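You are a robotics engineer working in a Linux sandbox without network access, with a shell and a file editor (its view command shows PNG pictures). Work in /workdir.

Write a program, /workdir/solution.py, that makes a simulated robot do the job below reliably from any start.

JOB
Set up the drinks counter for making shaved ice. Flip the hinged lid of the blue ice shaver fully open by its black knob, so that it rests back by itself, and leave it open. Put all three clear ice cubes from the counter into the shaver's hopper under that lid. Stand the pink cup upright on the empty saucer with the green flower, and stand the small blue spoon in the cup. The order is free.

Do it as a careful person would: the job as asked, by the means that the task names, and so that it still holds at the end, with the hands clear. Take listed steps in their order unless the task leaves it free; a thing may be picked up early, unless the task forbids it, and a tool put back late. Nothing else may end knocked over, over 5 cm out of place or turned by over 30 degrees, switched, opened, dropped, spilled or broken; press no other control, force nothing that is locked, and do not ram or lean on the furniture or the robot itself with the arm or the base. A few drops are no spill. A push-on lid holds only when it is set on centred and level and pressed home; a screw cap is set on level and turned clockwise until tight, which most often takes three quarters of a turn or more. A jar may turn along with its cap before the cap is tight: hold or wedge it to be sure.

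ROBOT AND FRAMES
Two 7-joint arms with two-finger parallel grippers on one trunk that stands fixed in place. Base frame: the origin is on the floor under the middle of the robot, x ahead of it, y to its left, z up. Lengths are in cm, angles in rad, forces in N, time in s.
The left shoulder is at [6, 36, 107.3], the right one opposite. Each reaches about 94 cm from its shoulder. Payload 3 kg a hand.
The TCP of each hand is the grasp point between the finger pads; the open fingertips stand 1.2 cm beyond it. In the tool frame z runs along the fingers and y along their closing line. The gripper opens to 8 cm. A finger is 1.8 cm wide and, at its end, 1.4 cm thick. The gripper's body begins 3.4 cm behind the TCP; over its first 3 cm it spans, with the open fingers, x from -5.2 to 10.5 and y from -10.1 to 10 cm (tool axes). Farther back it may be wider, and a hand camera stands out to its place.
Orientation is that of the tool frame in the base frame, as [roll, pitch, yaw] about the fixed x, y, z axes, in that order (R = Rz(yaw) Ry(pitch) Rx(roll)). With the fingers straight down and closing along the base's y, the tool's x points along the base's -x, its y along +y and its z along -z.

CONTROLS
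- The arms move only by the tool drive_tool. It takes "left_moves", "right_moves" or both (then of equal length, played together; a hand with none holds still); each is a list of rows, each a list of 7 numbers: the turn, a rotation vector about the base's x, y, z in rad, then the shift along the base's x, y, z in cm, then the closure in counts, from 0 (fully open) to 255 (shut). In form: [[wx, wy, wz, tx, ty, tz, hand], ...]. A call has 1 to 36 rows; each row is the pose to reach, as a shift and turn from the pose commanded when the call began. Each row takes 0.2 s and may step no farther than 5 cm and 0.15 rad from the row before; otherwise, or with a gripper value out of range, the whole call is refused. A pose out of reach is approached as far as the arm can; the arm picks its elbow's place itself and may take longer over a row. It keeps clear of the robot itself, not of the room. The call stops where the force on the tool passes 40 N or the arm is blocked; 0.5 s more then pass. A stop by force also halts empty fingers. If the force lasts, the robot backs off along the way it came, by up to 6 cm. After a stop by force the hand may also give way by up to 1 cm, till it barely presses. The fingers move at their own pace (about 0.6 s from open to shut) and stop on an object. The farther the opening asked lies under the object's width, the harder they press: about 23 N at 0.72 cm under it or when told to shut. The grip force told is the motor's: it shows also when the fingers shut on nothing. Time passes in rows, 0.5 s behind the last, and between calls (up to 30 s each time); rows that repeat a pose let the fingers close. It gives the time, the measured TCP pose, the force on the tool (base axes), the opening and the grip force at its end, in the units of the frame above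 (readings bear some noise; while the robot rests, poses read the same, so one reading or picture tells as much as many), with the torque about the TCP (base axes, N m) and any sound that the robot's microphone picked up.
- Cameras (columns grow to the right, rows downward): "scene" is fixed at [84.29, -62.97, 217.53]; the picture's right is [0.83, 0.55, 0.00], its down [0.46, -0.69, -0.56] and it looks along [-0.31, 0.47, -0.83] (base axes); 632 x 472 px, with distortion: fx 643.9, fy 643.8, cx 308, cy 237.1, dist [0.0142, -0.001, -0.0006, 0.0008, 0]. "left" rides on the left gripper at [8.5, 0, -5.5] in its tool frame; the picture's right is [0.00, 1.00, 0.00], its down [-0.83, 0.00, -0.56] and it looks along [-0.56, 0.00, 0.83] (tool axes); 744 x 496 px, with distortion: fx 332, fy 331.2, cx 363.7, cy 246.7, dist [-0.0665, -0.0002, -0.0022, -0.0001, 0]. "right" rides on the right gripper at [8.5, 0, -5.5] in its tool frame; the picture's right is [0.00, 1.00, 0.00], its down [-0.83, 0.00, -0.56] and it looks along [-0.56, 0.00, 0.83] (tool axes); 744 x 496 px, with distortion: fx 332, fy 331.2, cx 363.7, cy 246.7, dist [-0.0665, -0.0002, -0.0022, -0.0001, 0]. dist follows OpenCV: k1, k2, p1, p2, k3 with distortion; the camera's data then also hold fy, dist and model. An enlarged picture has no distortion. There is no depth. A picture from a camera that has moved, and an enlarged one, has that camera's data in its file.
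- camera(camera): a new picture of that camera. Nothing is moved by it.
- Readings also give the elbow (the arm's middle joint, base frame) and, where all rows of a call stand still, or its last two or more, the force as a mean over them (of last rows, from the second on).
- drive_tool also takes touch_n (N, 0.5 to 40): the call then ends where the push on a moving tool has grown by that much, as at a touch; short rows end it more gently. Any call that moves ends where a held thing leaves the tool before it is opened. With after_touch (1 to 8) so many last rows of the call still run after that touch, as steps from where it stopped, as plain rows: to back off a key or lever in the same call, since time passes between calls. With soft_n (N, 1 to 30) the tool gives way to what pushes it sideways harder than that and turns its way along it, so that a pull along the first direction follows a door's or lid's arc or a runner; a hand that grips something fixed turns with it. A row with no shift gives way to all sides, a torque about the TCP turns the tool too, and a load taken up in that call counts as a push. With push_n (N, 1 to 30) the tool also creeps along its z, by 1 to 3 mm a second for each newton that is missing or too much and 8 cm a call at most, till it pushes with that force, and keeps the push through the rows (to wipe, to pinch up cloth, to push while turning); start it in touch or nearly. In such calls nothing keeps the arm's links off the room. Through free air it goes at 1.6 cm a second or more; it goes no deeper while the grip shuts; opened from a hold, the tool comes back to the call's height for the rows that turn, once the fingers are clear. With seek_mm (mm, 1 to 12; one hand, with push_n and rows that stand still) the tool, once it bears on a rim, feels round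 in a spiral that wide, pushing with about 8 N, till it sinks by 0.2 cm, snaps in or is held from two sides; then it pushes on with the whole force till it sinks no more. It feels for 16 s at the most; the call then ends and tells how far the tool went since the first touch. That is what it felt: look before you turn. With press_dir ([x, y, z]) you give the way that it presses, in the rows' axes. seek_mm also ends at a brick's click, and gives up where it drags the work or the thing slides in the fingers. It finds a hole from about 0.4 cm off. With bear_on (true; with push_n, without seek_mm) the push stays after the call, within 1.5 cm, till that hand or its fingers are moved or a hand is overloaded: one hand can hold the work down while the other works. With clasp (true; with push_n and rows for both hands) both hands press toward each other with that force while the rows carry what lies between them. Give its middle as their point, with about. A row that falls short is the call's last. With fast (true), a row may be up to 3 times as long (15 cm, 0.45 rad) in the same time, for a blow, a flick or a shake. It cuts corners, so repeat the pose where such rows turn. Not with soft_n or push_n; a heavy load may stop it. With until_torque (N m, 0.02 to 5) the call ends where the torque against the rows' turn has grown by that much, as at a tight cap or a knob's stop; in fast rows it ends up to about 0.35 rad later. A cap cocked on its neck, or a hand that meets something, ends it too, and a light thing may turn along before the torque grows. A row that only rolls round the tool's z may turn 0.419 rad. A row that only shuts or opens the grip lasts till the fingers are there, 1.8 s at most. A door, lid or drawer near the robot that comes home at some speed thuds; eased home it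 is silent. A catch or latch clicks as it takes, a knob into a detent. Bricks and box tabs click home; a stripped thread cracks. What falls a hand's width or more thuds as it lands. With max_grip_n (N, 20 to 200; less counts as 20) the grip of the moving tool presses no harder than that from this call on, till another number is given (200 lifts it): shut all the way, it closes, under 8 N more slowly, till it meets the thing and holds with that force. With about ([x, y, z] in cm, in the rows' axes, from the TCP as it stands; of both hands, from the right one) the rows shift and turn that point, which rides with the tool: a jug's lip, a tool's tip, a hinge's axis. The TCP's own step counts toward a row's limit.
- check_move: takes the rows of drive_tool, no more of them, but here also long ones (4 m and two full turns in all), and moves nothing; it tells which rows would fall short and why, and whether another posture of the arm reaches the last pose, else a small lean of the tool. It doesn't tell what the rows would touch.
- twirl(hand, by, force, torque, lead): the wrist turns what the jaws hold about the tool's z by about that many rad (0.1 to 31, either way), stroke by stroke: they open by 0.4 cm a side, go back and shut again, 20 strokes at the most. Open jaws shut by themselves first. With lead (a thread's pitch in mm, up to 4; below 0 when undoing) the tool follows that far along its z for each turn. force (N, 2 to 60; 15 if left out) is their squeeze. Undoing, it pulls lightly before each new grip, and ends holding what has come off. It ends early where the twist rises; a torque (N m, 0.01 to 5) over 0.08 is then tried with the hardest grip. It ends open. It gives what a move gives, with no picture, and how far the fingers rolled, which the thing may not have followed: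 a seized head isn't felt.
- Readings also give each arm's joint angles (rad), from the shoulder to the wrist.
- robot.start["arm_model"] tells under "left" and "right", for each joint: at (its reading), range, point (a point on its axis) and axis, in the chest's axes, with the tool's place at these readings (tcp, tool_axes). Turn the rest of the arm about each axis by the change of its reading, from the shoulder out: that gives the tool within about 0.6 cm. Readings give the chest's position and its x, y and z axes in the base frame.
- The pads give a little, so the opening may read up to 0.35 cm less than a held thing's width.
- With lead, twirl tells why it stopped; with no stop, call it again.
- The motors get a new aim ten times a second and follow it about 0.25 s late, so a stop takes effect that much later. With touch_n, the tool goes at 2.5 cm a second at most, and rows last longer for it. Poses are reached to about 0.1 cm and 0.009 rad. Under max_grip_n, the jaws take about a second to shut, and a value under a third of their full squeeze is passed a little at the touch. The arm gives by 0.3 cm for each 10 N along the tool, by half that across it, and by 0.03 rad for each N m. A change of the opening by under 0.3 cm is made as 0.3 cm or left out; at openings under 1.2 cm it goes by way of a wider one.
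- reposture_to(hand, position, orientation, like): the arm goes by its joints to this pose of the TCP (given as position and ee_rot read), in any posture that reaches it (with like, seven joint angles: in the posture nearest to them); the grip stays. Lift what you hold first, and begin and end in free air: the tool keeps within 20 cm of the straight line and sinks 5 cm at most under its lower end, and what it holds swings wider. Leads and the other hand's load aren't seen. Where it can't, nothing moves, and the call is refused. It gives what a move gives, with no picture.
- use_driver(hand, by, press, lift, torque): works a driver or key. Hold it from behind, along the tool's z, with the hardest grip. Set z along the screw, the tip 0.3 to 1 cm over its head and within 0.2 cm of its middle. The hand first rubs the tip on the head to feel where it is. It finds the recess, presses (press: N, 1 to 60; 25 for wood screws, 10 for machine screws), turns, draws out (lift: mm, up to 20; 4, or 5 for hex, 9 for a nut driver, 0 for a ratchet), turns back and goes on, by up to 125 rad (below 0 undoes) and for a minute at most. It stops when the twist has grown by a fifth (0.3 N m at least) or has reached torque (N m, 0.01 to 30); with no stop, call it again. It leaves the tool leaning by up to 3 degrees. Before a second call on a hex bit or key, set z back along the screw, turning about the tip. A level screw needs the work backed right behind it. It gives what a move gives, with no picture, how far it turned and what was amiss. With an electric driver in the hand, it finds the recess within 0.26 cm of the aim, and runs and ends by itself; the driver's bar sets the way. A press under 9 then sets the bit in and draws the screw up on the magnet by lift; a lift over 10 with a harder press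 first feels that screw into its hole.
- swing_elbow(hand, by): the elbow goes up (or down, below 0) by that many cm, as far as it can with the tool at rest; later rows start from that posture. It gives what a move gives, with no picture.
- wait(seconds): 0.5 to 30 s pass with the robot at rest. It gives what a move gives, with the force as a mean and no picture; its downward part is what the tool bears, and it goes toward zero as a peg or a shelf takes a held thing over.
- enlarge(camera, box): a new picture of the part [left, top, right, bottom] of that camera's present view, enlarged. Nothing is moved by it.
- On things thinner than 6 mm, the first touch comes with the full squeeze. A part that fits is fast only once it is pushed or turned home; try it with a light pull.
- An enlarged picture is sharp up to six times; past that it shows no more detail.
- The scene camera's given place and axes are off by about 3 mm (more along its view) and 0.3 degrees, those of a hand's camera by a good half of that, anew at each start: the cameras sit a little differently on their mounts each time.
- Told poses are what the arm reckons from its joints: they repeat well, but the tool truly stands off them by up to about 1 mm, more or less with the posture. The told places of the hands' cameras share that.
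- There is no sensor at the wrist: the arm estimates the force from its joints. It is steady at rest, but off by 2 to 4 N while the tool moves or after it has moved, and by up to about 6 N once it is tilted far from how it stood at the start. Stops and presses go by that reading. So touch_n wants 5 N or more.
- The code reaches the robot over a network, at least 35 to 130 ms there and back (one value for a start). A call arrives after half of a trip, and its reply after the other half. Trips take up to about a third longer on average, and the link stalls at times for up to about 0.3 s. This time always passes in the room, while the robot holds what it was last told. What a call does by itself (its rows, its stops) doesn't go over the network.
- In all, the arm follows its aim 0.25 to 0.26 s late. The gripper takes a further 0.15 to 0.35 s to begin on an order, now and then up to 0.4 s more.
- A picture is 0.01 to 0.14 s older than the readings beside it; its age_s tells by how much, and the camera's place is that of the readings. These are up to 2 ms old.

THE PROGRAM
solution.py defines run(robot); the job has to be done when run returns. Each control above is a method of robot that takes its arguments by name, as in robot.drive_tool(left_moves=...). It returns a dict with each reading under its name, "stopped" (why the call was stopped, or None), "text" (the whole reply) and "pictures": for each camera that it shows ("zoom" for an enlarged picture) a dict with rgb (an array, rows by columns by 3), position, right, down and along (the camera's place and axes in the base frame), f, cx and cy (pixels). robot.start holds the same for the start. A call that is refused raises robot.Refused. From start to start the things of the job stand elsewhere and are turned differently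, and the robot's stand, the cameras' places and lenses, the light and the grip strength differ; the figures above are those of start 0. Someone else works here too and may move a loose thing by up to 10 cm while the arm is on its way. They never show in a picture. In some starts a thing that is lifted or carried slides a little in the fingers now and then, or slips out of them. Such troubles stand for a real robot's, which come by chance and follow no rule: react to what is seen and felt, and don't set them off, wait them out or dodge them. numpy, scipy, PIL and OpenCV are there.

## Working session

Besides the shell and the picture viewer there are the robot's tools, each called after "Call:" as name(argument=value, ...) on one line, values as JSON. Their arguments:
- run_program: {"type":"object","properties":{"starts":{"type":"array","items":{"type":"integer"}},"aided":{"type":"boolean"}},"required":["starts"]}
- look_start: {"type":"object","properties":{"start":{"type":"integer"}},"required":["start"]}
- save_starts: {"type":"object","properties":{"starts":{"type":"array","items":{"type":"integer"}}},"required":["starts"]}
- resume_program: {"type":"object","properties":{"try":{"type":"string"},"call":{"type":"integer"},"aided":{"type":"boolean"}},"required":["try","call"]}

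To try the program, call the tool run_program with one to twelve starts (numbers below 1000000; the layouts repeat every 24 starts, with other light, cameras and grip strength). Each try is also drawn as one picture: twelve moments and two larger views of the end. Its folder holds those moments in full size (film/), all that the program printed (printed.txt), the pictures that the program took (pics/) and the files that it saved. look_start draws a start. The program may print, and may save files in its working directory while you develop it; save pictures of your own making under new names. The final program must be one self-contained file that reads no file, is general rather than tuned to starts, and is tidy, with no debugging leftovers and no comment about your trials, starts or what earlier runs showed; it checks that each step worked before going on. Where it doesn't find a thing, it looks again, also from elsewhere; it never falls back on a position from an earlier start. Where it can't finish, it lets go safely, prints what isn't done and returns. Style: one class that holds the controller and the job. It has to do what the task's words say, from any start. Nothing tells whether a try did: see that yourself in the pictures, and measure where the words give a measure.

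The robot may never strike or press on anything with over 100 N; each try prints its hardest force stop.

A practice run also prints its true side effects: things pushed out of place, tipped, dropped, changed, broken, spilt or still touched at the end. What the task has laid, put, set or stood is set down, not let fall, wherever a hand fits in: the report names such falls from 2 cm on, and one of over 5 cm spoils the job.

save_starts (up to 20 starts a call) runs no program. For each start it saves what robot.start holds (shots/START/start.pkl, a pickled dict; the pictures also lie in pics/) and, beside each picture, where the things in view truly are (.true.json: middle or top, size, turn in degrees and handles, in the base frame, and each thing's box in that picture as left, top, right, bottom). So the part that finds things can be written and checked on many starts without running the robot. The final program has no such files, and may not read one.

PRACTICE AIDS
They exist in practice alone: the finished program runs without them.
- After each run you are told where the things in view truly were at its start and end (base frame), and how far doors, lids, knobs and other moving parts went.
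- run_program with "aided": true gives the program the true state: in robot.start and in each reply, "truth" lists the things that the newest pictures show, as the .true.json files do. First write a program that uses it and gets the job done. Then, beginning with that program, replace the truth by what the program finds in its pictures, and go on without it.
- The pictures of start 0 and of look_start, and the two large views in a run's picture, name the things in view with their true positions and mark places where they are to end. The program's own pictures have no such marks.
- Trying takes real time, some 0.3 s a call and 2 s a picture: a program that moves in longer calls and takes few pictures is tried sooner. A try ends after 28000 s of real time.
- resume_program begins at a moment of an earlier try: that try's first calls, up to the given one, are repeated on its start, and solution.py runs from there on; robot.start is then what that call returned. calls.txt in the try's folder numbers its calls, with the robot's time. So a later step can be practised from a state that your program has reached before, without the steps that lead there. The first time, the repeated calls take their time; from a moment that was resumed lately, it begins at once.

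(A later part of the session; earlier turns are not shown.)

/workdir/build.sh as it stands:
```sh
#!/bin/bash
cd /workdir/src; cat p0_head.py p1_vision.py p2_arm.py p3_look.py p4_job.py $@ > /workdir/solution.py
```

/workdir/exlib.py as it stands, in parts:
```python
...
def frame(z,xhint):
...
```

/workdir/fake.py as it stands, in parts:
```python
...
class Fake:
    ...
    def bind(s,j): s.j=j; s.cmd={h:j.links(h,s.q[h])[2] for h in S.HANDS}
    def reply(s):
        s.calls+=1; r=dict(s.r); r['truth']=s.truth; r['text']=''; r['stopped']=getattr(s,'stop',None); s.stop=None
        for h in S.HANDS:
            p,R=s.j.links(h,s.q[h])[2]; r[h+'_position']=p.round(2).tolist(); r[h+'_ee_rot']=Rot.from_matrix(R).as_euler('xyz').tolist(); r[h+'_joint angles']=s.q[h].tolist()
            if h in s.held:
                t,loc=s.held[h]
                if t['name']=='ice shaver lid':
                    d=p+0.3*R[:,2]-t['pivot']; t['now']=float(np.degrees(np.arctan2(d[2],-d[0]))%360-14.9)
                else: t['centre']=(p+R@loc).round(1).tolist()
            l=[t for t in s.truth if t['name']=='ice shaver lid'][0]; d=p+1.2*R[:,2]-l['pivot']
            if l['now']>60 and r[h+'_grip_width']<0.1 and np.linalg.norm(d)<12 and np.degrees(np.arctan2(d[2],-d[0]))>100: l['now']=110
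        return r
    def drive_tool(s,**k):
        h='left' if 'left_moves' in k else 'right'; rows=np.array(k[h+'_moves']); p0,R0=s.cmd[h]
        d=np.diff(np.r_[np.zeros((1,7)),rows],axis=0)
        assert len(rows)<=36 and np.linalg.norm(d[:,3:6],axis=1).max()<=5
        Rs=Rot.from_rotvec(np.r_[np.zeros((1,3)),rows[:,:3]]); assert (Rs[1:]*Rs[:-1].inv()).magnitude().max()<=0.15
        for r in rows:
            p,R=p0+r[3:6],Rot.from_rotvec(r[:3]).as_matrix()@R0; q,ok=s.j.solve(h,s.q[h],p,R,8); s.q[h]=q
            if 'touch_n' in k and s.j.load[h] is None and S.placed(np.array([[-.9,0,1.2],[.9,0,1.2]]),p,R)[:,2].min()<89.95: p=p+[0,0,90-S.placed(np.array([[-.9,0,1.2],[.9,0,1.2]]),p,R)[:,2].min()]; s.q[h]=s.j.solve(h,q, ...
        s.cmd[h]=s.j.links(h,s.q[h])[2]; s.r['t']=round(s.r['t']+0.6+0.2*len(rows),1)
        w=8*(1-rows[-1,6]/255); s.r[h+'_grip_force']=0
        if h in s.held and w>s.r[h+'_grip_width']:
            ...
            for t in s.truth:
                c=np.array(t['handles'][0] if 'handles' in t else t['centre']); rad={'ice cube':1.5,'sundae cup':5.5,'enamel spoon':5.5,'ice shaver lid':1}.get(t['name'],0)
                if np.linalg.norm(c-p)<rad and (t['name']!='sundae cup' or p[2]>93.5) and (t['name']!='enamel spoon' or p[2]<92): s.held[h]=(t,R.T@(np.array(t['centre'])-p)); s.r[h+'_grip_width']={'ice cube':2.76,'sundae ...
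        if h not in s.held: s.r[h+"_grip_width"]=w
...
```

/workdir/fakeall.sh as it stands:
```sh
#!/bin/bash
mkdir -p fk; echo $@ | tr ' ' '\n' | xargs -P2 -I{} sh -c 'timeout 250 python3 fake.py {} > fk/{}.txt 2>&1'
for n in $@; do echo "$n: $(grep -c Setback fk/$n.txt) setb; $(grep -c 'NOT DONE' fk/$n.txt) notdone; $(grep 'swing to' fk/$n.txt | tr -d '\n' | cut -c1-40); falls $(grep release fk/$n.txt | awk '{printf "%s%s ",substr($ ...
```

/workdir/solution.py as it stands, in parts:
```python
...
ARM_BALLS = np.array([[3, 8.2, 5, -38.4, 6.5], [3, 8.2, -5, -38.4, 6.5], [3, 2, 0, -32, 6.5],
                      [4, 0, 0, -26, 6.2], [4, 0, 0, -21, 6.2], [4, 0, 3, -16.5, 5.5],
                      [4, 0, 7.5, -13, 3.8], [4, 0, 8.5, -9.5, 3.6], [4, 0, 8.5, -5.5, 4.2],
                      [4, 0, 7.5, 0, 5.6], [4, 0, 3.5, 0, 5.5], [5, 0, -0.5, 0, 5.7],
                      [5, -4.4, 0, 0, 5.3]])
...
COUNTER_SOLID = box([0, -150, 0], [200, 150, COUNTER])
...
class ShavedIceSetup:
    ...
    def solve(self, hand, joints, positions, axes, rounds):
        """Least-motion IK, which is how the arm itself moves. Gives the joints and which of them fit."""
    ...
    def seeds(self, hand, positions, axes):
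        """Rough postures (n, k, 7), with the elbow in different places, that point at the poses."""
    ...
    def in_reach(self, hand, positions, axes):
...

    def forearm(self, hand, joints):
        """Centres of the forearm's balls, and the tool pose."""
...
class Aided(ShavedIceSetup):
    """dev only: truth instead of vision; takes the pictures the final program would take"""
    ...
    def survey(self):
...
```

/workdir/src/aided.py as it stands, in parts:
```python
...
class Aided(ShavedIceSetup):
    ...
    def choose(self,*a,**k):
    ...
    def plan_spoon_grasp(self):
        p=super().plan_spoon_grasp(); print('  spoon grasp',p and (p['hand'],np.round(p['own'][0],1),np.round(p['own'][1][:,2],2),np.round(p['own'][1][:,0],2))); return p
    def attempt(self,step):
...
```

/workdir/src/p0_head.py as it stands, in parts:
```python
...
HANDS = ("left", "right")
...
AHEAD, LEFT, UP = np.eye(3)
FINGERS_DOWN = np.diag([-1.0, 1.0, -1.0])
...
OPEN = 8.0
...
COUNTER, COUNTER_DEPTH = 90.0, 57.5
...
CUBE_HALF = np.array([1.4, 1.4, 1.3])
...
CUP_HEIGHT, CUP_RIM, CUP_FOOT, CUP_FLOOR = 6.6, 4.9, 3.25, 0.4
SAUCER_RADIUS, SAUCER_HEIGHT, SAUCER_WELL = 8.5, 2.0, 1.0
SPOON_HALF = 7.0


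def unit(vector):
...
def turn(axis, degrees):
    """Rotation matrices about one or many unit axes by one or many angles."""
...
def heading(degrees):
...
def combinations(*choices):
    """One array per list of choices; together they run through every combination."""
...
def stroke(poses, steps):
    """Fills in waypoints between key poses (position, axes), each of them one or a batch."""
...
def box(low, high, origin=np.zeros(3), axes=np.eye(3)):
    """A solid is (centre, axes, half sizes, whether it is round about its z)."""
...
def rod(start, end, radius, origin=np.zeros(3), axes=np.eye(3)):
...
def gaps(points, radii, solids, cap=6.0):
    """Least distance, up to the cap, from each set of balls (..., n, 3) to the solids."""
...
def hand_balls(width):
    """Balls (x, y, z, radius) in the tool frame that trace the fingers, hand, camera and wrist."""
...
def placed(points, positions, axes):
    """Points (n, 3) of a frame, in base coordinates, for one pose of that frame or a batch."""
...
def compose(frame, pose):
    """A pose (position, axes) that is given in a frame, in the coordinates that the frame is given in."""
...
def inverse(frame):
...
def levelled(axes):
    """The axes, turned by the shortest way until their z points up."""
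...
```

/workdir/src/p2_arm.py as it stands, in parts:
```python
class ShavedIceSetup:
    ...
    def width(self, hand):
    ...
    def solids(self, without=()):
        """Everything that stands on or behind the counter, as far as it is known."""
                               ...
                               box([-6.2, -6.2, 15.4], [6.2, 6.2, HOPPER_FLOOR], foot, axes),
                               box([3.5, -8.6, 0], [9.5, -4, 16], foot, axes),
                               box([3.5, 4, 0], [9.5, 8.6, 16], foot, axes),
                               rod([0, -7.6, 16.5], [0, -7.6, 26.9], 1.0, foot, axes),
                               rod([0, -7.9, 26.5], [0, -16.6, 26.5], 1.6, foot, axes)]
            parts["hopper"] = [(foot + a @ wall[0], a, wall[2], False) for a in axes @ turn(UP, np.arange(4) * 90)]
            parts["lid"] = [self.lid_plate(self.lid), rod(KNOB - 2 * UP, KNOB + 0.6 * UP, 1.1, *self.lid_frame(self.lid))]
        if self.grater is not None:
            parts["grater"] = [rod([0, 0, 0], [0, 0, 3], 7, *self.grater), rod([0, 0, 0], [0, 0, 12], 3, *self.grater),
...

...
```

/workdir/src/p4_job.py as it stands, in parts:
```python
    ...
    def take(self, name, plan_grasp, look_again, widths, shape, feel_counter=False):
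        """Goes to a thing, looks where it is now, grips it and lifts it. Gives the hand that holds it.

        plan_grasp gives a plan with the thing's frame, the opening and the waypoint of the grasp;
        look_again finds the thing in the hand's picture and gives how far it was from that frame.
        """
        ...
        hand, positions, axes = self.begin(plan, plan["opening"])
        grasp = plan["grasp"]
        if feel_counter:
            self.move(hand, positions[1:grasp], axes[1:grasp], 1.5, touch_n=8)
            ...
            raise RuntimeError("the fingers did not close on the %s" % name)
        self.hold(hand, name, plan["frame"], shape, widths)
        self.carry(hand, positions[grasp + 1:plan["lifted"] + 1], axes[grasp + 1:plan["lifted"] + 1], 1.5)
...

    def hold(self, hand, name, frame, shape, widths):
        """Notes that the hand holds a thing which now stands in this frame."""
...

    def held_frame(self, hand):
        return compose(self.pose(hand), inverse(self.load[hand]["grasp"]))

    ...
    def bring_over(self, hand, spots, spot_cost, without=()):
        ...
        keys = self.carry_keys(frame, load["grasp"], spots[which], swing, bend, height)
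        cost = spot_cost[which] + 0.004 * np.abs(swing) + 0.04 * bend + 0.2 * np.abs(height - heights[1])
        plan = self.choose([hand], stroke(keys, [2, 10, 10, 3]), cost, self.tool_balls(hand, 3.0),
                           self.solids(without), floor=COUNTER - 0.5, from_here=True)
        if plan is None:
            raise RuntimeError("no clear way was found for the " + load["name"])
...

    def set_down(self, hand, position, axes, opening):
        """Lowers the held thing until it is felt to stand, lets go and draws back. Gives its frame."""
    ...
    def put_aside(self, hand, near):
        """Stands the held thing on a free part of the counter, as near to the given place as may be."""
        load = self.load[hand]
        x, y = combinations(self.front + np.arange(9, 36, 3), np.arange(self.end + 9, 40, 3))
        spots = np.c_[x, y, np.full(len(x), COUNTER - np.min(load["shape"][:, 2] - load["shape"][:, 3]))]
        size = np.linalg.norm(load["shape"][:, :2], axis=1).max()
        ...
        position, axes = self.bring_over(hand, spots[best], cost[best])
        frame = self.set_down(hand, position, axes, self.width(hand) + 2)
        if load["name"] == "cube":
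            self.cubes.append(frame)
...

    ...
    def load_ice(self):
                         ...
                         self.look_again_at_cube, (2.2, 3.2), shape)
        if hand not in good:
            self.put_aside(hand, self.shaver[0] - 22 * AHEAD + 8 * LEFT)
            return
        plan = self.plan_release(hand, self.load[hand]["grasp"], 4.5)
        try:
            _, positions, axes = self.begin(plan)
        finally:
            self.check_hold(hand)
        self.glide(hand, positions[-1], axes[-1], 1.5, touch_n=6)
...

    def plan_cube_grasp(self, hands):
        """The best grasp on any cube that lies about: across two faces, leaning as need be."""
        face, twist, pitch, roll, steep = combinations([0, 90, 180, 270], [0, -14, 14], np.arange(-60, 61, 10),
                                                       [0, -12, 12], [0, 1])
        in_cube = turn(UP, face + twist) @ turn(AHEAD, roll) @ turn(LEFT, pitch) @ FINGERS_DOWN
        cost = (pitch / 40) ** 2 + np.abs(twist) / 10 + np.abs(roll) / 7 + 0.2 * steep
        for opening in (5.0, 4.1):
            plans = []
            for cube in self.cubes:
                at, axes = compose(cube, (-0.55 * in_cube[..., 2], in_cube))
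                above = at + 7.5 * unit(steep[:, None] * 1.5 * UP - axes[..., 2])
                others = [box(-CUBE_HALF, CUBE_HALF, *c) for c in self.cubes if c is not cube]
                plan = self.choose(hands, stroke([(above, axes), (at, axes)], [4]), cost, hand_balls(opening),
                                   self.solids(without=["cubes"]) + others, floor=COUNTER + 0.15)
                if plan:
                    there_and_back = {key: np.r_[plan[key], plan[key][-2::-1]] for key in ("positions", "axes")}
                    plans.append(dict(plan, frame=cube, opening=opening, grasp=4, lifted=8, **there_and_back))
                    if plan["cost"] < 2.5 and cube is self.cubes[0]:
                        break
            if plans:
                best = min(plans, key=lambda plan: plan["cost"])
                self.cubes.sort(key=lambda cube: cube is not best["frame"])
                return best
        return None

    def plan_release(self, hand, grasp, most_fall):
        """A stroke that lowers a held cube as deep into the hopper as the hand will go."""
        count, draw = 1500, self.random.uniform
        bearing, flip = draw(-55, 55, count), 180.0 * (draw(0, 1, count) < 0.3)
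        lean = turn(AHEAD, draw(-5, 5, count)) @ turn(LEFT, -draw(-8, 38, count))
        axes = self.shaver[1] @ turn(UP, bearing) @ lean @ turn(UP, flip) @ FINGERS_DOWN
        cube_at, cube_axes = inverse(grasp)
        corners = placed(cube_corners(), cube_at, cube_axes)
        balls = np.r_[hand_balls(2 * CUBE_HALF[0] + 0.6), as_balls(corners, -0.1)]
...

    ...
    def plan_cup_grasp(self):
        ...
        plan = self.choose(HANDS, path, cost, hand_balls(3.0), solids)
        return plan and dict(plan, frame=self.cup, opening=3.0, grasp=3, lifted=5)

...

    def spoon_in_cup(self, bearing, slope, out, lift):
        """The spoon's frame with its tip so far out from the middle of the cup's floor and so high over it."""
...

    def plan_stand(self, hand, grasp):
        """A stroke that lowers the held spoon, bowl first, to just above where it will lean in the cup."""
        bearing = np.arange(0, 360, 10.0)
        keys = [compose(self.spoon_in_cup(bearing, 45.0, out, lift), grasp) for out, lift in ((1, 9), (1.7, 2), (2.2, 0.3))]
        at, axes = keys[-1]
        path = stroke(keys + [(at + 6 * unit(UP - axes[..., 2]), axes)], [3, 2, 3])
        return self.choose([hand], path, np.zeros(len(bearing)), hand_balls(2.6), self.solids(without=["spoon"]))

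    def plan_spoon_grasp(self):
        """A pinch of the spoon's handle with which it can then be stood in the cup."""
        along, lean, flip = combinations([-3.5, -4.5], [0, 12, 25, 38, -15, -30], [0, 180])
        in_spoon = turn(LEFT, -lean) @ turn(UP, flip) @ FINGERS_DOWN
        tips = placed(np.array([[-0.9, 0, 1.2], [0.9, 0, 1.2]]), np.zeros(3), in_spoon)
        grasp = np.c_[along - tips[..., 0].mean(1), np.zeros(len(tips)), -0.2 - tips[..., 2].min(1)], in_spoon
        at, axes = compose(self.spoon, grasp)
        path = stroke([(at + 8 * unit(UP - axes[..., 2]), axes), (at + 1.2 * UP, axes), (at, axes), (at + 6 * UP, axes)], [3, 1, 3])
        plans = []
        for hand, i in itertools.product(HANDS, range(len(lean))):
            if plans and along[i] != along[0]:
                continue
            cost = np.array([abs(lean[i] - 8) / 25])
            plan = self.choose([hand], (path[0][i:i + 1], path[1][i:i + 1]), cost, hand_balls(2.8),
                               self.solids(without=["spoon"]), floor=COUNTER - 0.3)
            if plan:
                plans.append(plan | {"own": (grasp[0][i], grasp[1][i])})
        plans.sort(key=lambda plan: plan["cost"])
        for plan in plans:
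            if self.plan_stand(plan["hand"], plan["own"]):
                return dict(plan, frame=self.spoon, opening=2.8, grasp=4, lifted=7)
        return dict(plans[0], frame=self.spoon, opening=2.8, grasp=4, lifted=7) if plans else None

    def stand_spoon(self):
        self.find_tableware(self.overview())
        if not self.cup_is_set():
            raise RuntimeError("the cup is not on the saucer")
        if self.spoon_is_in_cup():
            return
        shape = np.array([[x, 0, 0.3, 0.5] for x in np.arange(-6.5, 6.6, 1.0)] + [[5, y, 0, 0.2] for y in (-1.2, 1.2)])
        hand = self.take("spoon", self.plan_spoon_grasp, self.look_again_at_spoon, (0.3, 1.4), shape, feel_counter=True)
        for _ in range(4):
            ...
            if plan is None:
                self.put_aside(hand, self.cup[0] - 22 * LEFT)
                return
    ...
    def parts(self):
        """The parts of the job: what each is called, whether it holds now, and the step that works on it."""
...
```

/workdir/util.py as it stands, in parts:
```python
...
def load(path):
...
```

View /workdir/v/a.png

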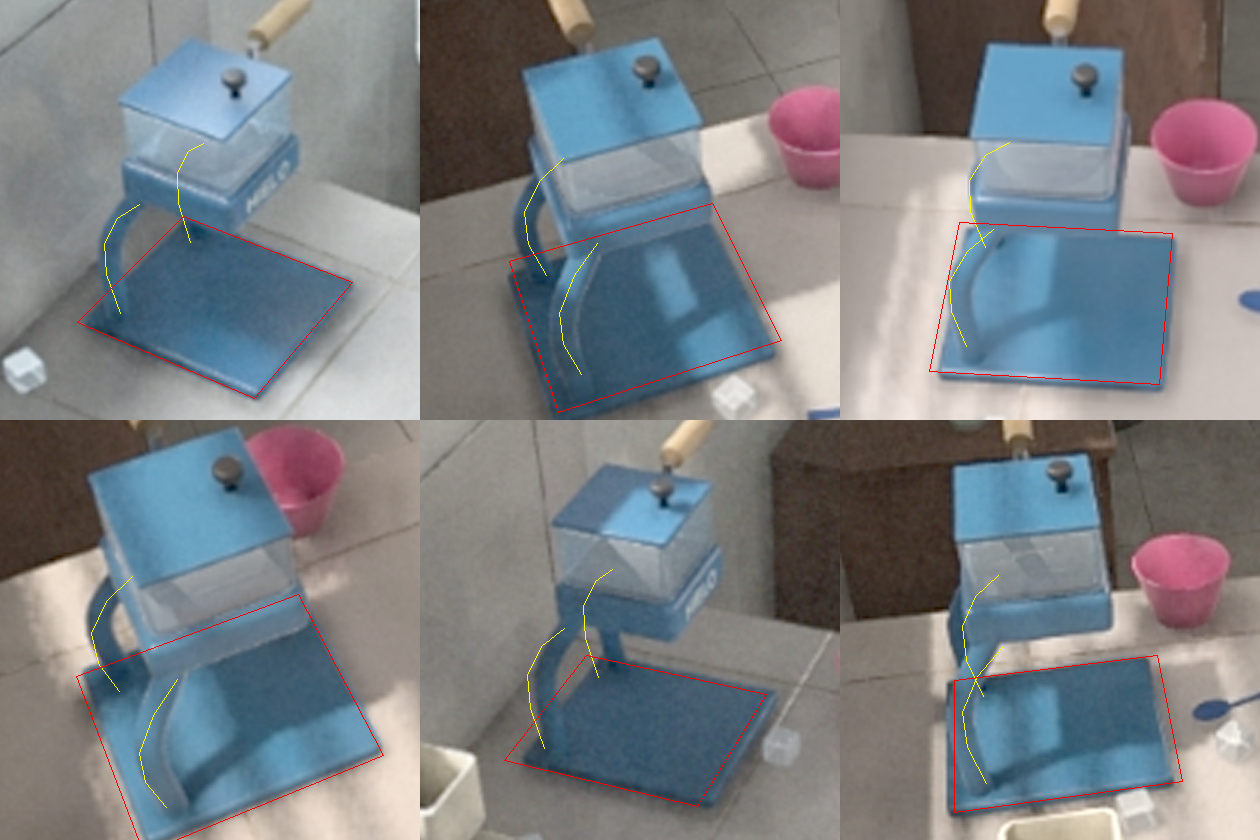

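```bash
cd /workdir && python3 - <<'E'
p='src/p2_arm.py'; s=open(p).read()
s=s.replace("""                               box([3.5, -8.6, 0], [9.5, -4, 16], foot, axes),
                               box([3.5, 4, 0], [9.5, 8.6, 16], foot, axes),
""","")
s=s.replace("""                               rod([0, -7.9, 26.5], [0, -16.6, 26.5], 1.6, foot, axes)]
""","""                               rod([0, -7.9, 26.5], [0, -16.6, 26.5], 1.6, foot, axes)]
            parts["legs"] = [rod([low[0], y, low[1]], [high[0], y, high[1]], 1.5, foot, axes) for y in (-6, 6)
                             for low, high in (((7, 0), (8.5, 9)), ((8.6, 8), (4.5, 16)))]
""")
open(p,'w').write(s)
p='src/p4_job.py'; s=open(p).read()
a=s.index("    def plan_cube_grasp"); b=s.index("    def plan_release")
s=s[:a]+'''    def plan_cube_grasp(self, hands):
        """The best grasp on any cube that lies about: across two faces, leaning as need be.

        In tight places the fingers open less, or the hand stands aside and the fingers draw the cube in.
        """
        for opening, shifts in ((5.0, [0]), (4.1, [0]), (OPEN, [-1.9, 1.9])):
            face, twist, pitch, roll, steep, shift = combinations([0, 90, 180, 270], [0, -14, 14], np.arange(-50, 51, 10),
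                                                                  [0, -12, 12], [0, 1], shifts)
            square = turn(UP, face) @ turn(LEFT, pitch) @ FINGERS_DOWN
            in_cube = turn(UP, face + twist) @ turn(AHEAD, roll) @ turn(LEFT, pitch) @ FINGERS_DOWN
            cost = (pitch / 40) ** 2 + np.abs(twist) / 10 + np.abs(roll) / 7 + 0.2 * steep
            back = 0.55 + 0.003 * np.abs(pitch)[:, None]
            plans = []
            for cube in self.cubes:
                at, axes = compose(cube, (shift[:, None] * in_cube[..., 1] - back * in_cube[..., 2], in_cube))
                above = at + 7.5 * unit(steep[:, None] * 1.5 * UP - axes[..., 2])
                others = [box(-CUBE_HALF, CUBE_HALF, *c) for c in self.cubes if c is not cube]
                plan = self.choose(hands, stroke([(above, axes), (at, axes)], [4]), cost, hand_balls(opening),
                                   self.solids(without=["cubes"]) + others, floor=COUNTER + 0.15)
                if plan:
                    i = plan["index"]
                    there_and_back = {key: np.r_[plan[key], plan[key][-2::-1]] for key in ("positions", "axes")}
                    plans.append(dict(plan, frame=cube, grasp=(-back[i] * square[i, :, 2], square[i]), opening=opening,
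                                      closes=4, lifted=8, **there_and_back))
                    if plan["cost"] < 2.5 and cube is self.cubes[0]:
                        break
            if plans:
                best = min(plans, key=lambda plan: plan["cost"])
                self.cubes.sort(key=lambda cube: cube is not best["frame"])
                return best
        return None

'''+s[b:]
s=s.replace('''        grasp = plan["grasp"]
        if feel_counter:''','''        grasp = plan["closes"]
        if feel_counter:''')
s=s.replace('''plan_grasp gives a plan with the thing's frame, the opening and the waypoint of the grasp;''','''plan_grasp gives a plan with the thing's frame, the grasp in it, the opening and where the fingers close;''')
s=s.replace('self.hold(hand, name, plan["frame"], shape, widths)','self.hold(hand, name, plan["grasp"], shape, widths)\n        if name == "cube":\n            self.cubes = [cube for cube in self.cubes if cube is not plan["frame"]]\n        else:\n            setattr(self, name, None)')
a=s.index("    def hold("); b=s.index("    def held_frame")
s=s[:a]+'''    def hold(self, hand, name, grasp, shape, widths):
        """Notes that the hand holds a thing; the grasp is the tool's pose in the thing's frame."""
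        self.load[hand] = {"name": name, "grasp": grasp, "shape": shape, "widths": widths,
                           "balls": np.c_[placed(shape[:, :3], *inverse(grasp)), shape[:, 3]]}

'''+s[b:]
s=s.replace('''        return plan and dict(plan, frame=self.cup, opening=3.0, grasp=3, lifted=5)''','''        return plan and dict(plan, frame=self.cup, grasp=(grasp[0][plan["index"]], grasp[1][plan["index"]]),
                             opening=3.0, closes=3, lifted=5)''')
a=s.index("    def spoon_in_cup"); b=s.index("    def stand_spoon")
s=s[:a]+'''    def plan_stand(self, hand, grasp):
        """A stroke that lowers the held spoon, bowl first, to just above where it will lean in the cup."""
        bearing, slope, roll, rise = combinations(np.arange(0, 360, 15), [45, 53], [0, -20, 20], [1, 0])
        axes = turn(UP, bearing) @ turn(LEFT, slope) @ turn(AHEAD, roll)
        outward = (2.2 - 0.11 * (slope - 45))[:, None] * heading(bearing)
        frames = [(self.cup[0] + (CUP_FLOOR + lift) * UP + share * outward - SPOON_HALF * axes[..., 0], axes)
                  for share, lift in ((0.45, 8.5), (0.8, 2), (1, 0.3))]
        keys = [compose(frame, grasp) for frame in frames]
        at, turned = keys[-1]
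        path = stroke(keys + [(at + 6 * unit(rise[:, None] * UP - turned[..., 2]), turned)], [3, 2, 3])
        room = gaps(placed(SPOON_BALLS[:, :3], *stroke(frames, [3, 2])), SPOON_BALLS[:, 3], self.solids(["cup", "saucer"]))
        cost = (slope - 45) / 8 + np.abs(roll) / 25 + 0.1 * rise + 50 * (room.min(1) < 0.5)
        plan = self.choose([hand], path, cost, hand_balls(2.6), self.solids(without=["spoon"]))
        return plan if plan and plan["cost"] < 50 else None

    def plan_spoon_grasp(self):
        """A pinch of the spoon's handle, if possible one with which it can then be stood in the cup."""
        along, lean, flip, roll = combinations([-3.5, -4.8], [0, 12, 25, 38, -15, -30, -45], [0, 180], [0])
        in_spoon = turn(LEFT, -lean) @ turn(UP, flip) @ FINGERS_DOWN
        tips = placed(np.array([[-0.9, 0, 1.2], [0.9, 0, 1.2]]), np.zeros(3), in_spoon)
        grasp = np.c_[along - tips[..., 0].mean(1), np.zeros(len(tips)), -0.2 - tips[..., 2].min(1)], in_spoon
        at, axes = compose(self.spoon, grasp)
        path = stroke([(at + 8 * unit(UP - axes[..., 2]), axes), (at + 1.2 * UP, axes), (at, axes), (at + 4 * UP, axes)],
                      [3, 1, 2])
        plans = []
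        for hand, i in itertools.product(HANDS, range(len(lean))):
            cost = np.array([abs(lean[i] - 8) / 25 + 0.3 * (along[0] - along[i])])
            plan = self.choose([hand], (path[0][i:i + 1], path[1][i:i + 1]), cost, hand_balls(2.8),
                               self.solids(without=["spoon"]), floor=COUNTER - 0.3)
            if plan:
                plans.append(dict(plan, frame=self.spoon, grasp=(grasp[0][i], grasp[1][i]), opening=2.8, closes=4, lifted=6))
        plans.sort(key=lambda plan: plan["cost"])
        return next((plan for plan in plans if self.plan_stand(plan["hand"], plan["grasp"])), plans[0] if plans else None)

'''+s[b:]
s=s.replace("along, lean, flip, roll = combinations([-3.5, -4.8], [0, 12, 25, 38, -15, -30, -45], [0, 180], [0])","along, lean, flip = combinations([-3.5, -4.8], [0, 12, 25, 38, -15, -30, -45], [0, 180])")
s=s.replace("""        shape = np.array([[x, 0, 0.3, 0.5] for x in np.arange(-6.5, 6.6, 1.0)] + [[5, y, 0, 0.2] for y in (-1.2, 1.2)])
""","").replace("(0.3, 1.4), shape, feel_counter","(0.3, 1.4), SPOON_BALLS, feel_counter")
open(p,'w').write(s)
p='src/p0_head.py'; s=open(p).read()
s=s.replace("SPOON_HALF = 7.0\n","SPOON_HALF = 7.0\nSPOON_BALLS = np.array([[x, 0, 0.3, 0.5] for x in np.arange(-6.5, 6.6, 1.0)] + [[5, y, 0, 0.2] for y in (-1.2, 1.2)])\n")
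open(p,'w').write(s)
p='src/aided.py'; s=open(p).read()
s=s.replace("p['own']","p['grasp']")
open(p,'w').write(s)
s=open('fake.py').read()
s=s.replace("s.held[h]=(t,R.T@(np.array(t['centre'])-p));","s.held[h]=(t,R.T@(np.array(t['centre'])-p)); s.heldR=R.T@S.turn(S.UP,float(t.get('yaw',0)));")
s=s.replace("else: t['centre']=(p+R@loc).round(1).tolist()","else: t['centre']=(p+R@loc).round(1).tolist(); a=(R@s.heldR)[:,0]; t['yaw']=float(np.degrees(np.arctan2(a[1],a[0])))")
s=s.replace("{'ice cube':1.5,","{'ice cube':2.2,")
open('fake.py','w').write(s)
E
./build.sh aided.py; ./fakeall.sh 1 5 6 8 9 14 17 22;  for n in 1 5 6 8 9 14 17 22; do echo "== $n"; grep -m1 -B4 Setback fk/$n.txt | cut -c1-150; grep "spoon grasp" fk/$n.txt | uniq| head -3| cut -c1-150; done
```

```text
1: 8 setb; 1 notdone;   swing to 74; falls l1.75 r1.5 r1.5 l1.75 r1.75 r1.75 l2.25 r1.75 l2.0 r1.75 l2.0 r1.75 l2.0 r1.25 l; 1 robot time 174.5 calls 130 cpu 26
5: 0 setb; 0 notdone;   swing to 110; falls l1.25 r1.25 l1.5 l1.5 r1.25 l1.5 l1.0 r2.5 l1.75 ; 5 robot time 160.7 calls 131 cpu 13
6: 8 setb; 1 notdone;   swing to 110; falls l1.5 r1.0 r1.0 l1.0 r1.5 r1.75 l1.5 r1.75 r1.25 ; 6 robot time 144.1 calls 131 cpu 14
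8: 8 setb; 1 notdone;   swing to 91; falls l1.5 r1.0 r1.0 l1.5 r1.25 r1.5 l1.25 r1.5 l2.25 ; 8 robot time 170.4 calls 144 cpu 15
9: 8 setb; 1 notdone;   swing to 110; falls l1.5 r1.0 r1.0 l1.0 r1.5 r1.75 l1.25 r1.75 r1.25 ; 9 robot time 148.2 calls 134 cpu 14
14: 8 setb; 1 notdone;   swing to 110; falls l1.5 r1.0 r1.0 l1.0 r1.5 l1.75 l1.25 r1.5 r1.25 ; 14 robot time 161.5 calls 135 cpu 17
17: 8 setb; 1 notdone;   swing to 110; falls l1.5 r1.0 r1.0 l1.0 r1.5 r1.75 l1.5 r1.75 l1.25 ; 17 robot time 155.4 calls 134 cpu 15
22: 0 setb; 0 notdone;   swing to 76; falls l3.75 r1.75 r1.5 l3.75 r1.5 r1.5 l3.5 r1.75 r1.25 ; 22 robot time 178.3 calls 136 cpu 11
== 1
   choose plan_cube_grasp ['right'] 1584 0.1s None
   choose plan_cube_grasp ('left', 'right') 792 0.1s None
   choose plan_cube_grasp ('left', 'right') 792 0.1s None
   choose plan_cube_grasp ('left', 'right') 1584 0.2s None
Setback: no clear motion was found.
  spoon grasp ('right', array([-3.7,  0. ,  1.2]), array([ 0.21,  0.  , -0.98]), array([ 0.98, -0.  ,  0.21]))
== 5
  spoon grasp ('left', array([-5. ,  0. ,  1.2]), array([ 0.21,  0.  , -0.98]), array([-0.98,  0.  , -0.21]))
== 6
  spoon grasp ('left', array([-3.5,  0. ,  1. ]), array([ 0.,  0., -1.]), array([ 1., -0.,  0.]))
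   settle 128.4 left touch [ 46.9 -13.5  90.7] [46.9, -13.52, 91.2] [0.0, 0.0, 0.0] 2.792156862745098 []
STEP stand_spoon 141.0
  spoon grasp None
Setback: no clear motion was found.
  spoon grasp ('left', array([-3.5,  0. ,  1. ]), array([ 0.,  0., -1.]), array([ 1., -0.,  0.]))
  spoon grasp None
== 8
  spoon grasp ('right', array([-2.9,  0. ,  1.3]), array([-0.5 ,  0.  , -0.87]), array([ 0.87, -0.  , -0.5 ]))
   settle 153.8 right touch [ 67.2 -17.8  91. ] [67.16, -17.78, 91.49] [0.0, 0.0, 0.0] 2.792156862745098 []
STEP stand_spoon 166.4
  spoon grasp None
Setback: no clear motion was found.
  spoon grasp ('right', array([-2.9,  0. ,  1.3]), array([-0.5 ,  0.  , -0.87]), array([ 0.87, -0.  , -0.5 ]))
  spoon grasp None
== 9
  spoon grasp ('right', array([-3.5,  0. ,  1. ]), array([ 0.,  0., -1.]), array([ 1., -0.,  0.]))
   settle 131.6 right touch [43.6 -5.4 90.7] [43.64, -5.43, 91.2] [0.0, 0.0, 0.0] 2.792156862745098 []
STEP stand_spoon 144.2
  spoon grasp None
Setback: no clear motion was found.
  spoon grasp ('right', array([-3.5,  0. ,  1. ]), array([ 0.,  0., -1.]), array([ 1., -0.,  0.]))
  spoon grasp None
== 14
  spoon grasp ('left', array([-3.5,  0. ,  1. ]), array([ 0.,  0., -1.]), array([ 1., -0.,  0.]))
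   settle 144.9 left touch [42.6 11.7 90.7] [42.57, 11.73, 91.2] [0.0, 0.0, 0.0] 2.792156862745098 []
STEP stand_spoon 157.5
  spoon grasp None
Setback: no clear motion was found.
  spoon grasp ('left', array([-3.5,  0. ,  1. ]), array([ 0.,  0., -1.]), array([ 1., -0.,  0.]))
  spoon grasp None
== 17
  spoon grasp ('left', array([-3.5,  0. ,  1. ]), array([ 0.,  0., -1.]), array([ 1., -0.,  0.]))
   settle 139.6 left touch [48.8  0.9 90.7] [48.76, 0.9, 91.2] [0.0, 0.0, 0.0] 2.792156862745098 []
STEP stand_spoon 152.2
  spoon grasp None
Setback: no clear motion was found.
  spoon grasp ('left', array([-3.5,  0. ,  1. ]), array([ 0.,  0., -1.]), array([ 1., -0.,  0.]))
  spoon grasp None
== 22
  spoon grasp ('left', array([-5.3,  0. ,  1.3]), array([ 0.42,  0.  , -0.91]), array([-0.91,  0.  , -0.42]))
```

```bash
cd /workdir && cat > d2.py <<'E'
from fake import *
from solution import *
import sys
f=Fake(int(sys.argv[1])); j=S.Aided(f); f.bind(j); j.survey(); j.lid=110; j.cubes=[]; j.cup=(j.saucer+UP,np.eye(3))
along, lean, flip = combinations([-3.5, -4.8], [0, 12, 25, 38, -15, -30, -45], [0, 180])
in_spoon = turn(LEFT, -lean) @ turn(UP, flip) @ FINGERS_DOWN
tips = placed(np.array([[-0.9, 0, 1.2], [0.9, 0, 1.2]]), np.zeros(3), in_spoon)
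grasp = np.c_[along - tips[..., 0].mean(1), np.zeros(len(tips)), -0.2 - tips[..., 2].min(1)], in_spoon
at, axes = compose(j.spoon, grasp)
path = stroke([(at + 8 * unit(UP - axes[..., 2]), axes), (at + 1.2 * UP, axes), (at, axes), (at + 4 * UP, axes)],[3, 1, 2])
for i in range(len(lean)):
    o=[]
    for hand in HANDS:
        p=j.choose([hand], (path[0][i:i + 1], path[1][i:i + 1]), np.zeros(1), hand_balls(2.8), j.solids(without=["spoon"]), floor=COUNTER - 0.3)
        q=j.plan_stand(hand,(grasp[0][i],grasp[1][i])); o+=[p and round(float(p['cost']),1), q and (round(float(q['cost']),1),int(q['index'])//12*15)]
    print(along[i],lean[i],flip[i],o)
E
python3 d2.py 6
```

```text
-3.5 0.0 0.0 [1.6, None, 1.6, None]
-3.5 0.0 180.0 [1.0, None, 0.9, None]
   choose <module> ['left'] 1 0.0s None
   choose <module> ['right'] 1 0.0s None
-3.5 12.0 0.0 [None, None, None, None]
-3.5 12.0 180.0 [1.4, None, 1.2, None]
   choose <module> ['left'] 1 0.0s None
   choose <module> ['right'] 1 0.0s None
-3.5 25.0 0.0 [None, (1.2, 330), None, (2.5, 0)]
   choose <module> ['left'] 1 0.0s None
   choose <module> ['right'] 1 0.0s None
-3.5 25.0 180.0 [None, None, None, None]
   choose <module> ['left'] 1 0.0s None
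   choose <module> ['right'] 1 0.0s None
-3.5 38.0 0.0 [None, (0.8, 315), None, (2.2, 30)]
   choose <module> ['left'] 1 0.0s None
   choose <module> ['right'] 1 0.0s None
-3.5 38.0 180.0 [None, (1.8, 45), None, (1.9, 315)]
-3.5 -15.0 0.0 [0.4, None, 0.5, None]
-3.5 -15.0 180.0 [1.1, None, 1.1, None]
-3.5 -30.0 0.0 [0.4, None, 0.8, None]
-3.5 -30.0 180.0 [1.2, None, 1.5, None]
-3.5 -45.0 0.0 [0.6, None, 1.1, None]
   choose <module> ['left'] 1 0.0s None
   choose <module> ['right'] 1 0.0s None
-3.5 -45.0 180.0 [None, None, None, None]
   choose <module> ['left'] 1 0.0s None
   choose <module> ['right'] 1 0.0s None
-4.8 0.0 0.0 [None, None, None, None]
-4.8 0.0 180.0 [1.0, None, 0.9, None]
   choose <module> ['left'] 1 0.0s None
   choose <module> ['right'] 1 0.0s None
-4.8 12.0 0.0 [None, (2.4, 345), None, (2.7, 345)]
   choose <module> ['left'] 1 0.0s None
   choose <module> ['right'] 1 0.0s None
-4.8 12.0 180.0 [None, None, None, None]
   choose <module> ['left'] 1 0.0s None
   choose <module> ['right'] 1 0.0s None
-4.8 25.0 0.0 [None, (0.9, 330), None, (2.0, 0)]
   choose <module> ['left'] 1 0.0s None
   choose <module> ['right'] 1 0.0s None
-4.8 25.0 180.0 [None, (2.2, 45), None, (2.3, 315)]
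   choose <module> ['left'] 1 0.0s None
   choose <module> ['right'] 1 0.0s None
-4.8 38.0 0.0 [None, (0.7, 315), None, (1.8, 30)]
   choose <module> ['left'] 1 0.0s None
   choose <module> ['right'] 1 0.0s None
-4.8 38.0 180.0 [None, (1.4, 45), None, (1.5, 315)]
-4.8 -15.0 0.0 [0.5, None, 0.6, None]
-4.8 -15.0 180.0 [1.1, None, 1.1, None]
-4.8 -30.0 0.0 [0.4, None, 0.7, None]
-4.8 -30.0 180.0 [1.2, None, 1.5, None]
-4.8 -45.0 0.0 [0.6, None, 1.0, None]
   choose <module> ['left'] 1 0.0s None
   choose <module> ['right'] 1 0.0s None
-4.8 -45.0 180.0 [None, None, None, None]
```

```bash
cd /workdir && cat > d1.py <<'E'
from fake import *
from solution import *
import sys
f=Fake(int(sys.argv[1])); j=S.Aided(f); f.bind(j); j.survey(); j.lid=110
cube=max(j.cubes,key=lambda c:c[0][0]); print(cube[0],j.front,j.shaver[0],j.grater[0])
face, twist, pitch, roll, steep,shift = combinations([0, 90, 180, 270], [0, -14, 14,-25,25], np.arange(-60, 61, 5),[0, -12, 12], [0, 1],[-1.9,1.9])
in_cube = turn(UP, face + twist) @ turn(AHEAD, roll) @ turn(LEFT, pitch) @ FINGERS_DOWN
back = 0.55 + 0.004 * np.abs(pitch)[:, None]
at, axes = compose(cube, (shift[:,None]*in_cube[...,1]-back * in_cube[..., 2], in_cube))
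above = at + 7.5 * unit(steep[:, None] * 1.5 * UP - axes[..., 2])
P,A=stroke([(above, axes), (at, axes)], [4]); b=hand_balls(8.0)
pts=placed(b[:,:3],P,A)
fl=(pts[...,2]-b[:,3]).min((1,2))>90.15
room=gaps(pts,b[:,3],j.solids(without=['cubes'])).min(1)
for h in HANDS[:1]:
    r=j.in_reach(h,P,A).all(1); ok=r&fl&(room>.35); print(h,r.sum(),(r&fl).sum(),ok.sum())
    for i in np.argsort(-np.where(r&fl,room,-9))[:12]:
        q=j.seeds(h,P[i:i+1,-1],A[i:i+1,-1])[0]; q,fit=j.solve(h,q,P[i,-1],A[i,-1],30)
        rm=gaps(j.forearm(h,q)[0],ARM_BALLS[:,4],j.solids()+[COUNTER_SOLID])
        print('  ',face[i],twist[i],pitch[i],roll[i],steep[i],shift[i],round(room[i],1),[round(float(gaps(pts[i],b[:,3],[s]).min()),1) for s in j.solids(without=['cubes','saucer','cup','spoon','lid','hopper'])],np.round(rm,1).max(),np.round(q[:,3],2).max())
E
python3 d1.py 1
```

```text
[85.1 14.1 91.3] 31.5 [74.7 -3.  90. ] [78.7 35.  90. ]
left 2186 406 21
   90.0 14.0 -30.0 0.0 0.0 1.9 1.4 [1.5, 2.3, 2.9, 6.0, 6.0, 6.0, 6.0, 1.4, 1.5, 2.4, 4.9, 3.1, 3.8, 6.0] 4.3 1.44
   90.0 14.0 -30.0 0.0 1.0 1.9 1.4 [1.5, 2.3, 2.7, 6.0, 6.0, 6.0, 6.0, 1.5, 1.4, 2.4, 4.9, 3.2, 4.0, 6.0] 4.3 1.44
   270.0 -14.0 50.0 0.0 1.0 1.9 0.9 [0.9, 1.0, 4.2, 6.0, 6.0, 6.0, 6.0, 3.0, 4.8, 4.3, 4.1, 1.8, 2.6, 5.6] 2.7 1.62
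   90.0 14.0 -25.0 0.0 0.0 1.9 0.9 [0.9, 2.6, 2.8, 6.0, 6.0, 6.0, 6.0, 1.3, 1.4, 2.6, 5.2, 3.3, 4.0, 6.0] 3.9 1.37
   90.0 14.0 -25.0 0.0 1.0 1.9 0.9 [0.9, 2.6, 2.6, 6.0, 6.0, 6.0, 6.0, 1.3, 1.3, 2.6, 5.2, 3.3, 4.2, 6.0] 3.9 1.37
   270.0 14.0 50.0 0.0 0.0 -1.9 0.9 [1.2, 0.9, 3.7, 6.0, 6.0, 6.0, 6.0, 1.5, 2.5, 1.6, 4.8, 2.5, 3.4, 6.0] 0.9 1.6
   270.0 14.0 50.0 0.0 1.0 -1.9 0.9 [1.2, 0.9, 3.1, 6.0, 6.0, 6.0, 6.0, 1.5, 1.8, 1.9, 4.8, 2.8, 3.6, 6.0] 0.9 1.6
   270.0 0.0 50.0 0.0 0.0 1.9 0.9 [1.8, 0.9, 3.9, 6.0, 6.0, 6.0, 6.0, 1.6, 3.0, 4.2, 6.0, 2.8, 3.7, 6.0] 0.7 1.61
   270.0 0.0 50.0 0.0 1.0 1.9 0.9 [1.8, 0.9, 2.2, 6.0, 6.0, 6.0, 6.0, 1.6, 2.1, 4.8, 6.0, 3.9, 4.7, 6.0] 0.7 1.61
   270.0 25.0 50.0 0.0 1.0 -1.9 0.8 [1.5, 0.9, 0.9, 6.0, 6.0, 6.0, 6.0, 0.9, 0.8, 2.4, 6.0, 4.9, 5.8, 6.0] 1.7 1.62
   270.0 0.0 45.0 0.0 0.0 1.9 0.8 [0.8, 0.9, 3.2, 6.0, 6.0, 6.0, 6.0, 1.2, 2.6, 4.7, 6.0, 3.2, 4.1, 6.0] 2.3 1.59
   270.0 0.0 45.0 0.0 1.0 1.9 0.8 [0.8, 0.9, 1.8, 6.0, 6.0, 6.0, 6.0, 1.2, 1.5, 5.1, 6.0, 4.4, 5.1, 6.0] 2.3 1.59
```

```bash
cd /workdir && cat >> d1.py <<'E'
j.cubes=[cube]
bp=j.best_posture
def bp2(hand,path,cands,solids,fh):
    r=bp(hand,path,cands,solids,fh); print('bp',hand,len(cands),r and r['cost']); 
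    for i,_ in cands[:4]:
        q=j.seeds(hand,path[0][i:i+1,0],path[1][i:i+1,0])[0]; q,fit=j.solve(hand,q,path[0][i,0],path[1][i,0],22)
        print(i,fit.astype(int),np.round(q[2],2),np.round(gaps(j.forearm(hand,q)[0],ARM_BALLS[:,4],solids+[COUNTER_SOLID]),1))
    return r
j.best_posture=bp2
print(j.plan_cube_grasp(HANDS) is not None)
E
python3 d1.py 1 | tail -n +15
```

```text
bp left 4 3.0251642172158872
210 [1 1 1 1 1 1 1] [ 0.25  0.6   0.02  1.63  0.06  0.39 -0.12] [1.8 3.6 6.  2.8 0.6 3.5 4.1]
211 [1 1 1 1 1 1 1] [ 0.25  0.65  0.02  1.51  0.05  0.46 -0.11] [ 1.8  3.8  4.5  1.5 -0.3  2.1  4.3]
654 [1 1 1 1 1 1 1] [ 0.09  0.61  0.24  1.89  0.24 -0.22 -3.51] [-2.7  1.8  6.   6.   6.   3.  -2.6]
655 [1 1 1 1 1 1 1] [ 0.17  0.64  0.15  1.75  0.23 -0.12 -3.47] [-2.5  0.1  6.   5.6  5.6  1.  -2. ]
True
```

```bash
cd /workdir && grep -n -m1 -B32 Setback fk/1.txt | cut -c1-140; grep -n -A12 -m1 Setback fk/1.txt | cut -c1-140
```

```text
4-  lid -0.0
5-  swing to 74
6-  lid 73.8365260344026
7-  lid 110
8-STEP load_ice 46.3
9-  release left 1.75
10-  release right 1.5
11-  release right 1.5
12-  hopper [array([-0.8, -0.2, 21.7])]
13-STEP load_ice 70.2
14-  release left 1.75
15-  release right 1.75
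16-  release right 1.75
17-  hopper [array([-0.8, -0.2, 21.7]), array([ 1.4, -0.4, 21.7])]
18-STEP load_ice 97.4
19-  release left 2.25
20-  release right 1.75
21-   choose plan_cube_grasp ['right'] 792 0.0s None
22-   choose plan_cube_grasp ['right'] 792 0.0s None
23-   choose plan_cube_grasp ['right'] 1584 0.0s None
24-   choose plan_cube_grasp ['right'] 792 0.0s None
25-   choose plan_cube_grasp ['right'] 792 0.0s None
26-   choose plan_cube_grasp ['right'] 1584 0.0s None
27-STEP load_ice 118.5
28-  release left 2.0
29-  release right 1.75
30-   choose plan_cube_grasp ['right'] 792 0.1s None
31-   choose plan_cube_grasp ['right'] 792 0.1s None
32-   choose plan_cube_grasp ['right'] 1584 0.1s None
33-   choose plan_cube_grasp ('left', 'right') 792 0.1s None
34-   choose plan_cube_grasp ('left', 'right') 792 0.1s None
35-   choose plan_cube_grasp ('left', 'right') 1584 0.2s None
36:Setback: no clear motion was found.
36:Setback: no clear motion was found.
37-STEP load_ice 118.5
38-  release left 2.0
39-  release right 1.75
40-   choose plan_cube_grasp ['right'] 792 0.1s None
41-   choose plan_cube_grasp ['right'] 792 0.1s None
42-   choose plan_cube_grasp ['right'] 1584 0.1s None
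43-   choose plan_cube_grasp ('left', 'right') 792 0.1s None
44-   choose plan_cube_grasp ('left', 'right') 792 0.1s None
45-   choose plan_cube_grasp ('left', 'right') 1584 0.2s None
46-Setback: no clear motion was found.
47-STEP set_cup 118.5
48-   choose plan_cup_grasp ('left', 'right') 5832 1.4s ('right', 0.51, [0.4, -0.1, -0.0, 2.3, 0.1, 1.2, -1.1])
```

```bash
cd /workdir && python3 - <<'E'
p='src/p4_job.py'; s=open(p).read()
s=s.replace('''        cost = spot_cost[which] + 0.004 * np.abs(swing) + 0.04 * bend + 0.2 * np.abs(height - heights[1])
''','''        cost = spot_cost[which] + 0.004 * np.abs(swing) + 0.04 * bend + 0.2 * np.abs(height - heights[1])
        if load["name"] == "spoon":
            cost += 4 * np.maximum(0.4 - (turn(UP, swing) @ frame[1])[:, 0, 0], 0)
''')
s=s.replace('''        """Stands the held thing on a free part of the counter, as near to the given place as may be."""''','''        """Stands the held thing on a free part of the counter, as near to the given place as may be.

        A spoon is laid with its bowl away from the robot, where its handle is easiest to take.
        """''')
s=s.replace('''        frame = self.set_down(hand, position, axes, self.width(hand) + 2)
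''','''        at, turned = self.set_down(hand, position, axes, self.width(hand) + 2)
        frame = np.r_[at[:2], spots[0, 2]], levelled(turned)
''')
s=s.replace('''        if hand not in good:
            self.put_aside(hand, self.shaver[0] - 22 * AHEAD + 8 * LEFT)
            return
        plan = self.plan_release(hand, self.load[hand]["grasp"], 4.5)
''','''        plan = self.plan_release(hand, self.load[hand]["grasp"], 4.5)
        if hand not in good and (plan is None or plan["fall"] > 2.3):
            self.put_aside(hand, self.shaver[0] - 22 * AHEAD + 8 * LEFT)
            return
''')
s=s.replace("self.put_aside(hand, self.cup[0] - 22 * LEFT)","self.put_aside(hand, np.array([self.front + 15, 0.0]))")
s=s.replace("back = 0.55 + 0.003 * np.abs(pitch)[:, None]","back = 0.55 + 0.0035 * np.abs(pitch)[:, None]")
open(p,'w').write(s)
E
./build.sh aided.py; ./fakeall.sh 1 6 8 9 14 17;  for n in 1 6 8 9 14 17; do echo "== $n"; grep -m1 -B4 Setback fk/$n.txt | cut -c1-150; grep "spoon grasp" fk/$n.txt | uniq| head -3| cut -c1-150; done
```

```text
1: 0 setb; 0 notdone;   swing to 74; falls l1.75 r1.5 r1.5 l1.75 r1.75 r1.75 l2.25 r1.75 l1.5 ; 1 robot time 178.2 calls 134 cpu 14
6: 8 setb; 1 notdone;   swing to 110; falls l1.5 r1.0 r1.0 l1.0 r1.5 r1.75 l1.5 r1.75 r1.25 ; 6 robot time 143.3 calls 131 cpu 15
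8: 8 setb; 1 notdone;   swing to 91; falls l1.5 r1.0 r1.0 l1.5 r1.25 r1.5 l1.25 r1.5 l2.25 ; 8 robot time 169.9 calls 144 cpu 14
9: 8 setb; 1 notdone;   swing to 110; falls l1.5 r1.0 r1.0 l1.0 r1.5 r1.75 l1.25 r1.75 r1.25 ; 9 robot time 147.5 calls 134 cpu 15
14: 8 setb; 1 notdone;   swing to 110; falls l1.5 r1.0 r1.0 l1.0 r1.5 l1.75 l1.25 r1.5 r1.25 ; 14 robot time 161.6 calls 136 cpu 16
17: 8 setb; 1 notdone;   swing to 110; falls l1.5 r1.0 r1.0 l1.0 r1.5 r1.75 l1.5 r1.75 l1.25 ; 17 robot time 154.5 calls 133 cpu 14
== 1
  spoon grasp ('right', array([-3.7,  0. ,  1.2]), array([ 0.21,  0.  , -0.98]), array([ 0.98, -0.  ,  0.21]))
== 6
  spoon grasp ('left', array([-3.5,  0. ,  1. ]), array([ 0.,  0., -1.]), array([ 1., -0.,  0.]))
   settle 128.4 left touch [ 46.9 -13.5  90.7] [46.9, -13.52, 91.2] [0.0, 0.0, 0.0] 2.792156862745098 []
STEP stand_spoon 141.0
  spoon grasp None
Setback: no clear motion was found.
  spoon grasp ('left', array([-3.5,  0. ,  1. ]), array([ 0.,  0., -1.]), array([ 1., -0.,  0.]))
  spoon grasp None
== 8
  spoon grasp ('right', array([-2.9,  0. ,  1.3]), array([-0.5 ,  0.  , -0.87]), array([ 0.87, -0.  , -0.5 ]))
   settle 153.8 right touch [ 67.2 -17.8  91. ] [67.16, -17.78, 91.49] [0.0, 0.0, 0.0] 2.792156862745098 []
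STEP stand_spoon 166.4
  spoon grasp None
Setback: no clear motion was found.
  spoon grasp ('right', array([-2.9,  0. ,  1.3]), array([-0.5 ,  0.  , -0.87]), array([ 0.87, -0.  , -0.5 ]))
  spoon grasp None
== 9
  spoon grasp ('right', array([-3.5,  0. ,  1. ]), array([ 0.,  0., -1.]), array([ 1., -0.,  0.]))
   settle 131.6 right touch [43.6 -5.4 90.7] [43.64, -5.43, 91.2] [0.0, 0.0, 0.0] 2.792156862745098 []
STEP stand_spoon 144.2
  spoon grasp None
Setback: no clear motion was found.
  spoon grasp ('right', array([-3.5,  0. ,  1. ]), array([ 0.,  0., -1.]), array([ 1., -0.,  0.]))
  spoon grasp None
== 14
  spoon grasp ('left', array([-3.5,  0. ,  1. ]), array([ 0.,  0., -1.]), array([ 1., -0.,  0.]))
   settle 144.9 left touch [42.6 11.7 90.7] [42.57, 11.73, 91.2] [0.0, 0.0, 0.0] 2.792156862745098 []
STEP stand_spoon 157.5
  spoon grasp None
Setback: no clear motion was found.
  spoon grasp ('left', array([-3.5,  0. ,  1. ]), array([ 0.,  0., -1.]), array([ 1., -0.,  0.]))
  spoon grasp None
== 17
  spoon grasp ('left', array([-3.5,  0. ,  1. ]), array([ 0.,  0., -1.]), array([ 1., -0.,  0.]))
   settle 139.6 left touch [48.8  0.9 90.7] [48.76, 0.9, 91.2] [0.0, 0.0, 0.0] 2.792156862745098 []
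STEP stand_spoon 152.2
  spoon grasp None
Setback: no clear motion was found.
  spoon grasp ('left', array([-3.5,  0. ,  1. ]), array([ 0.,  0., -1.]), array([ 1., -0.,  0.]))
  spoon grasp None
```

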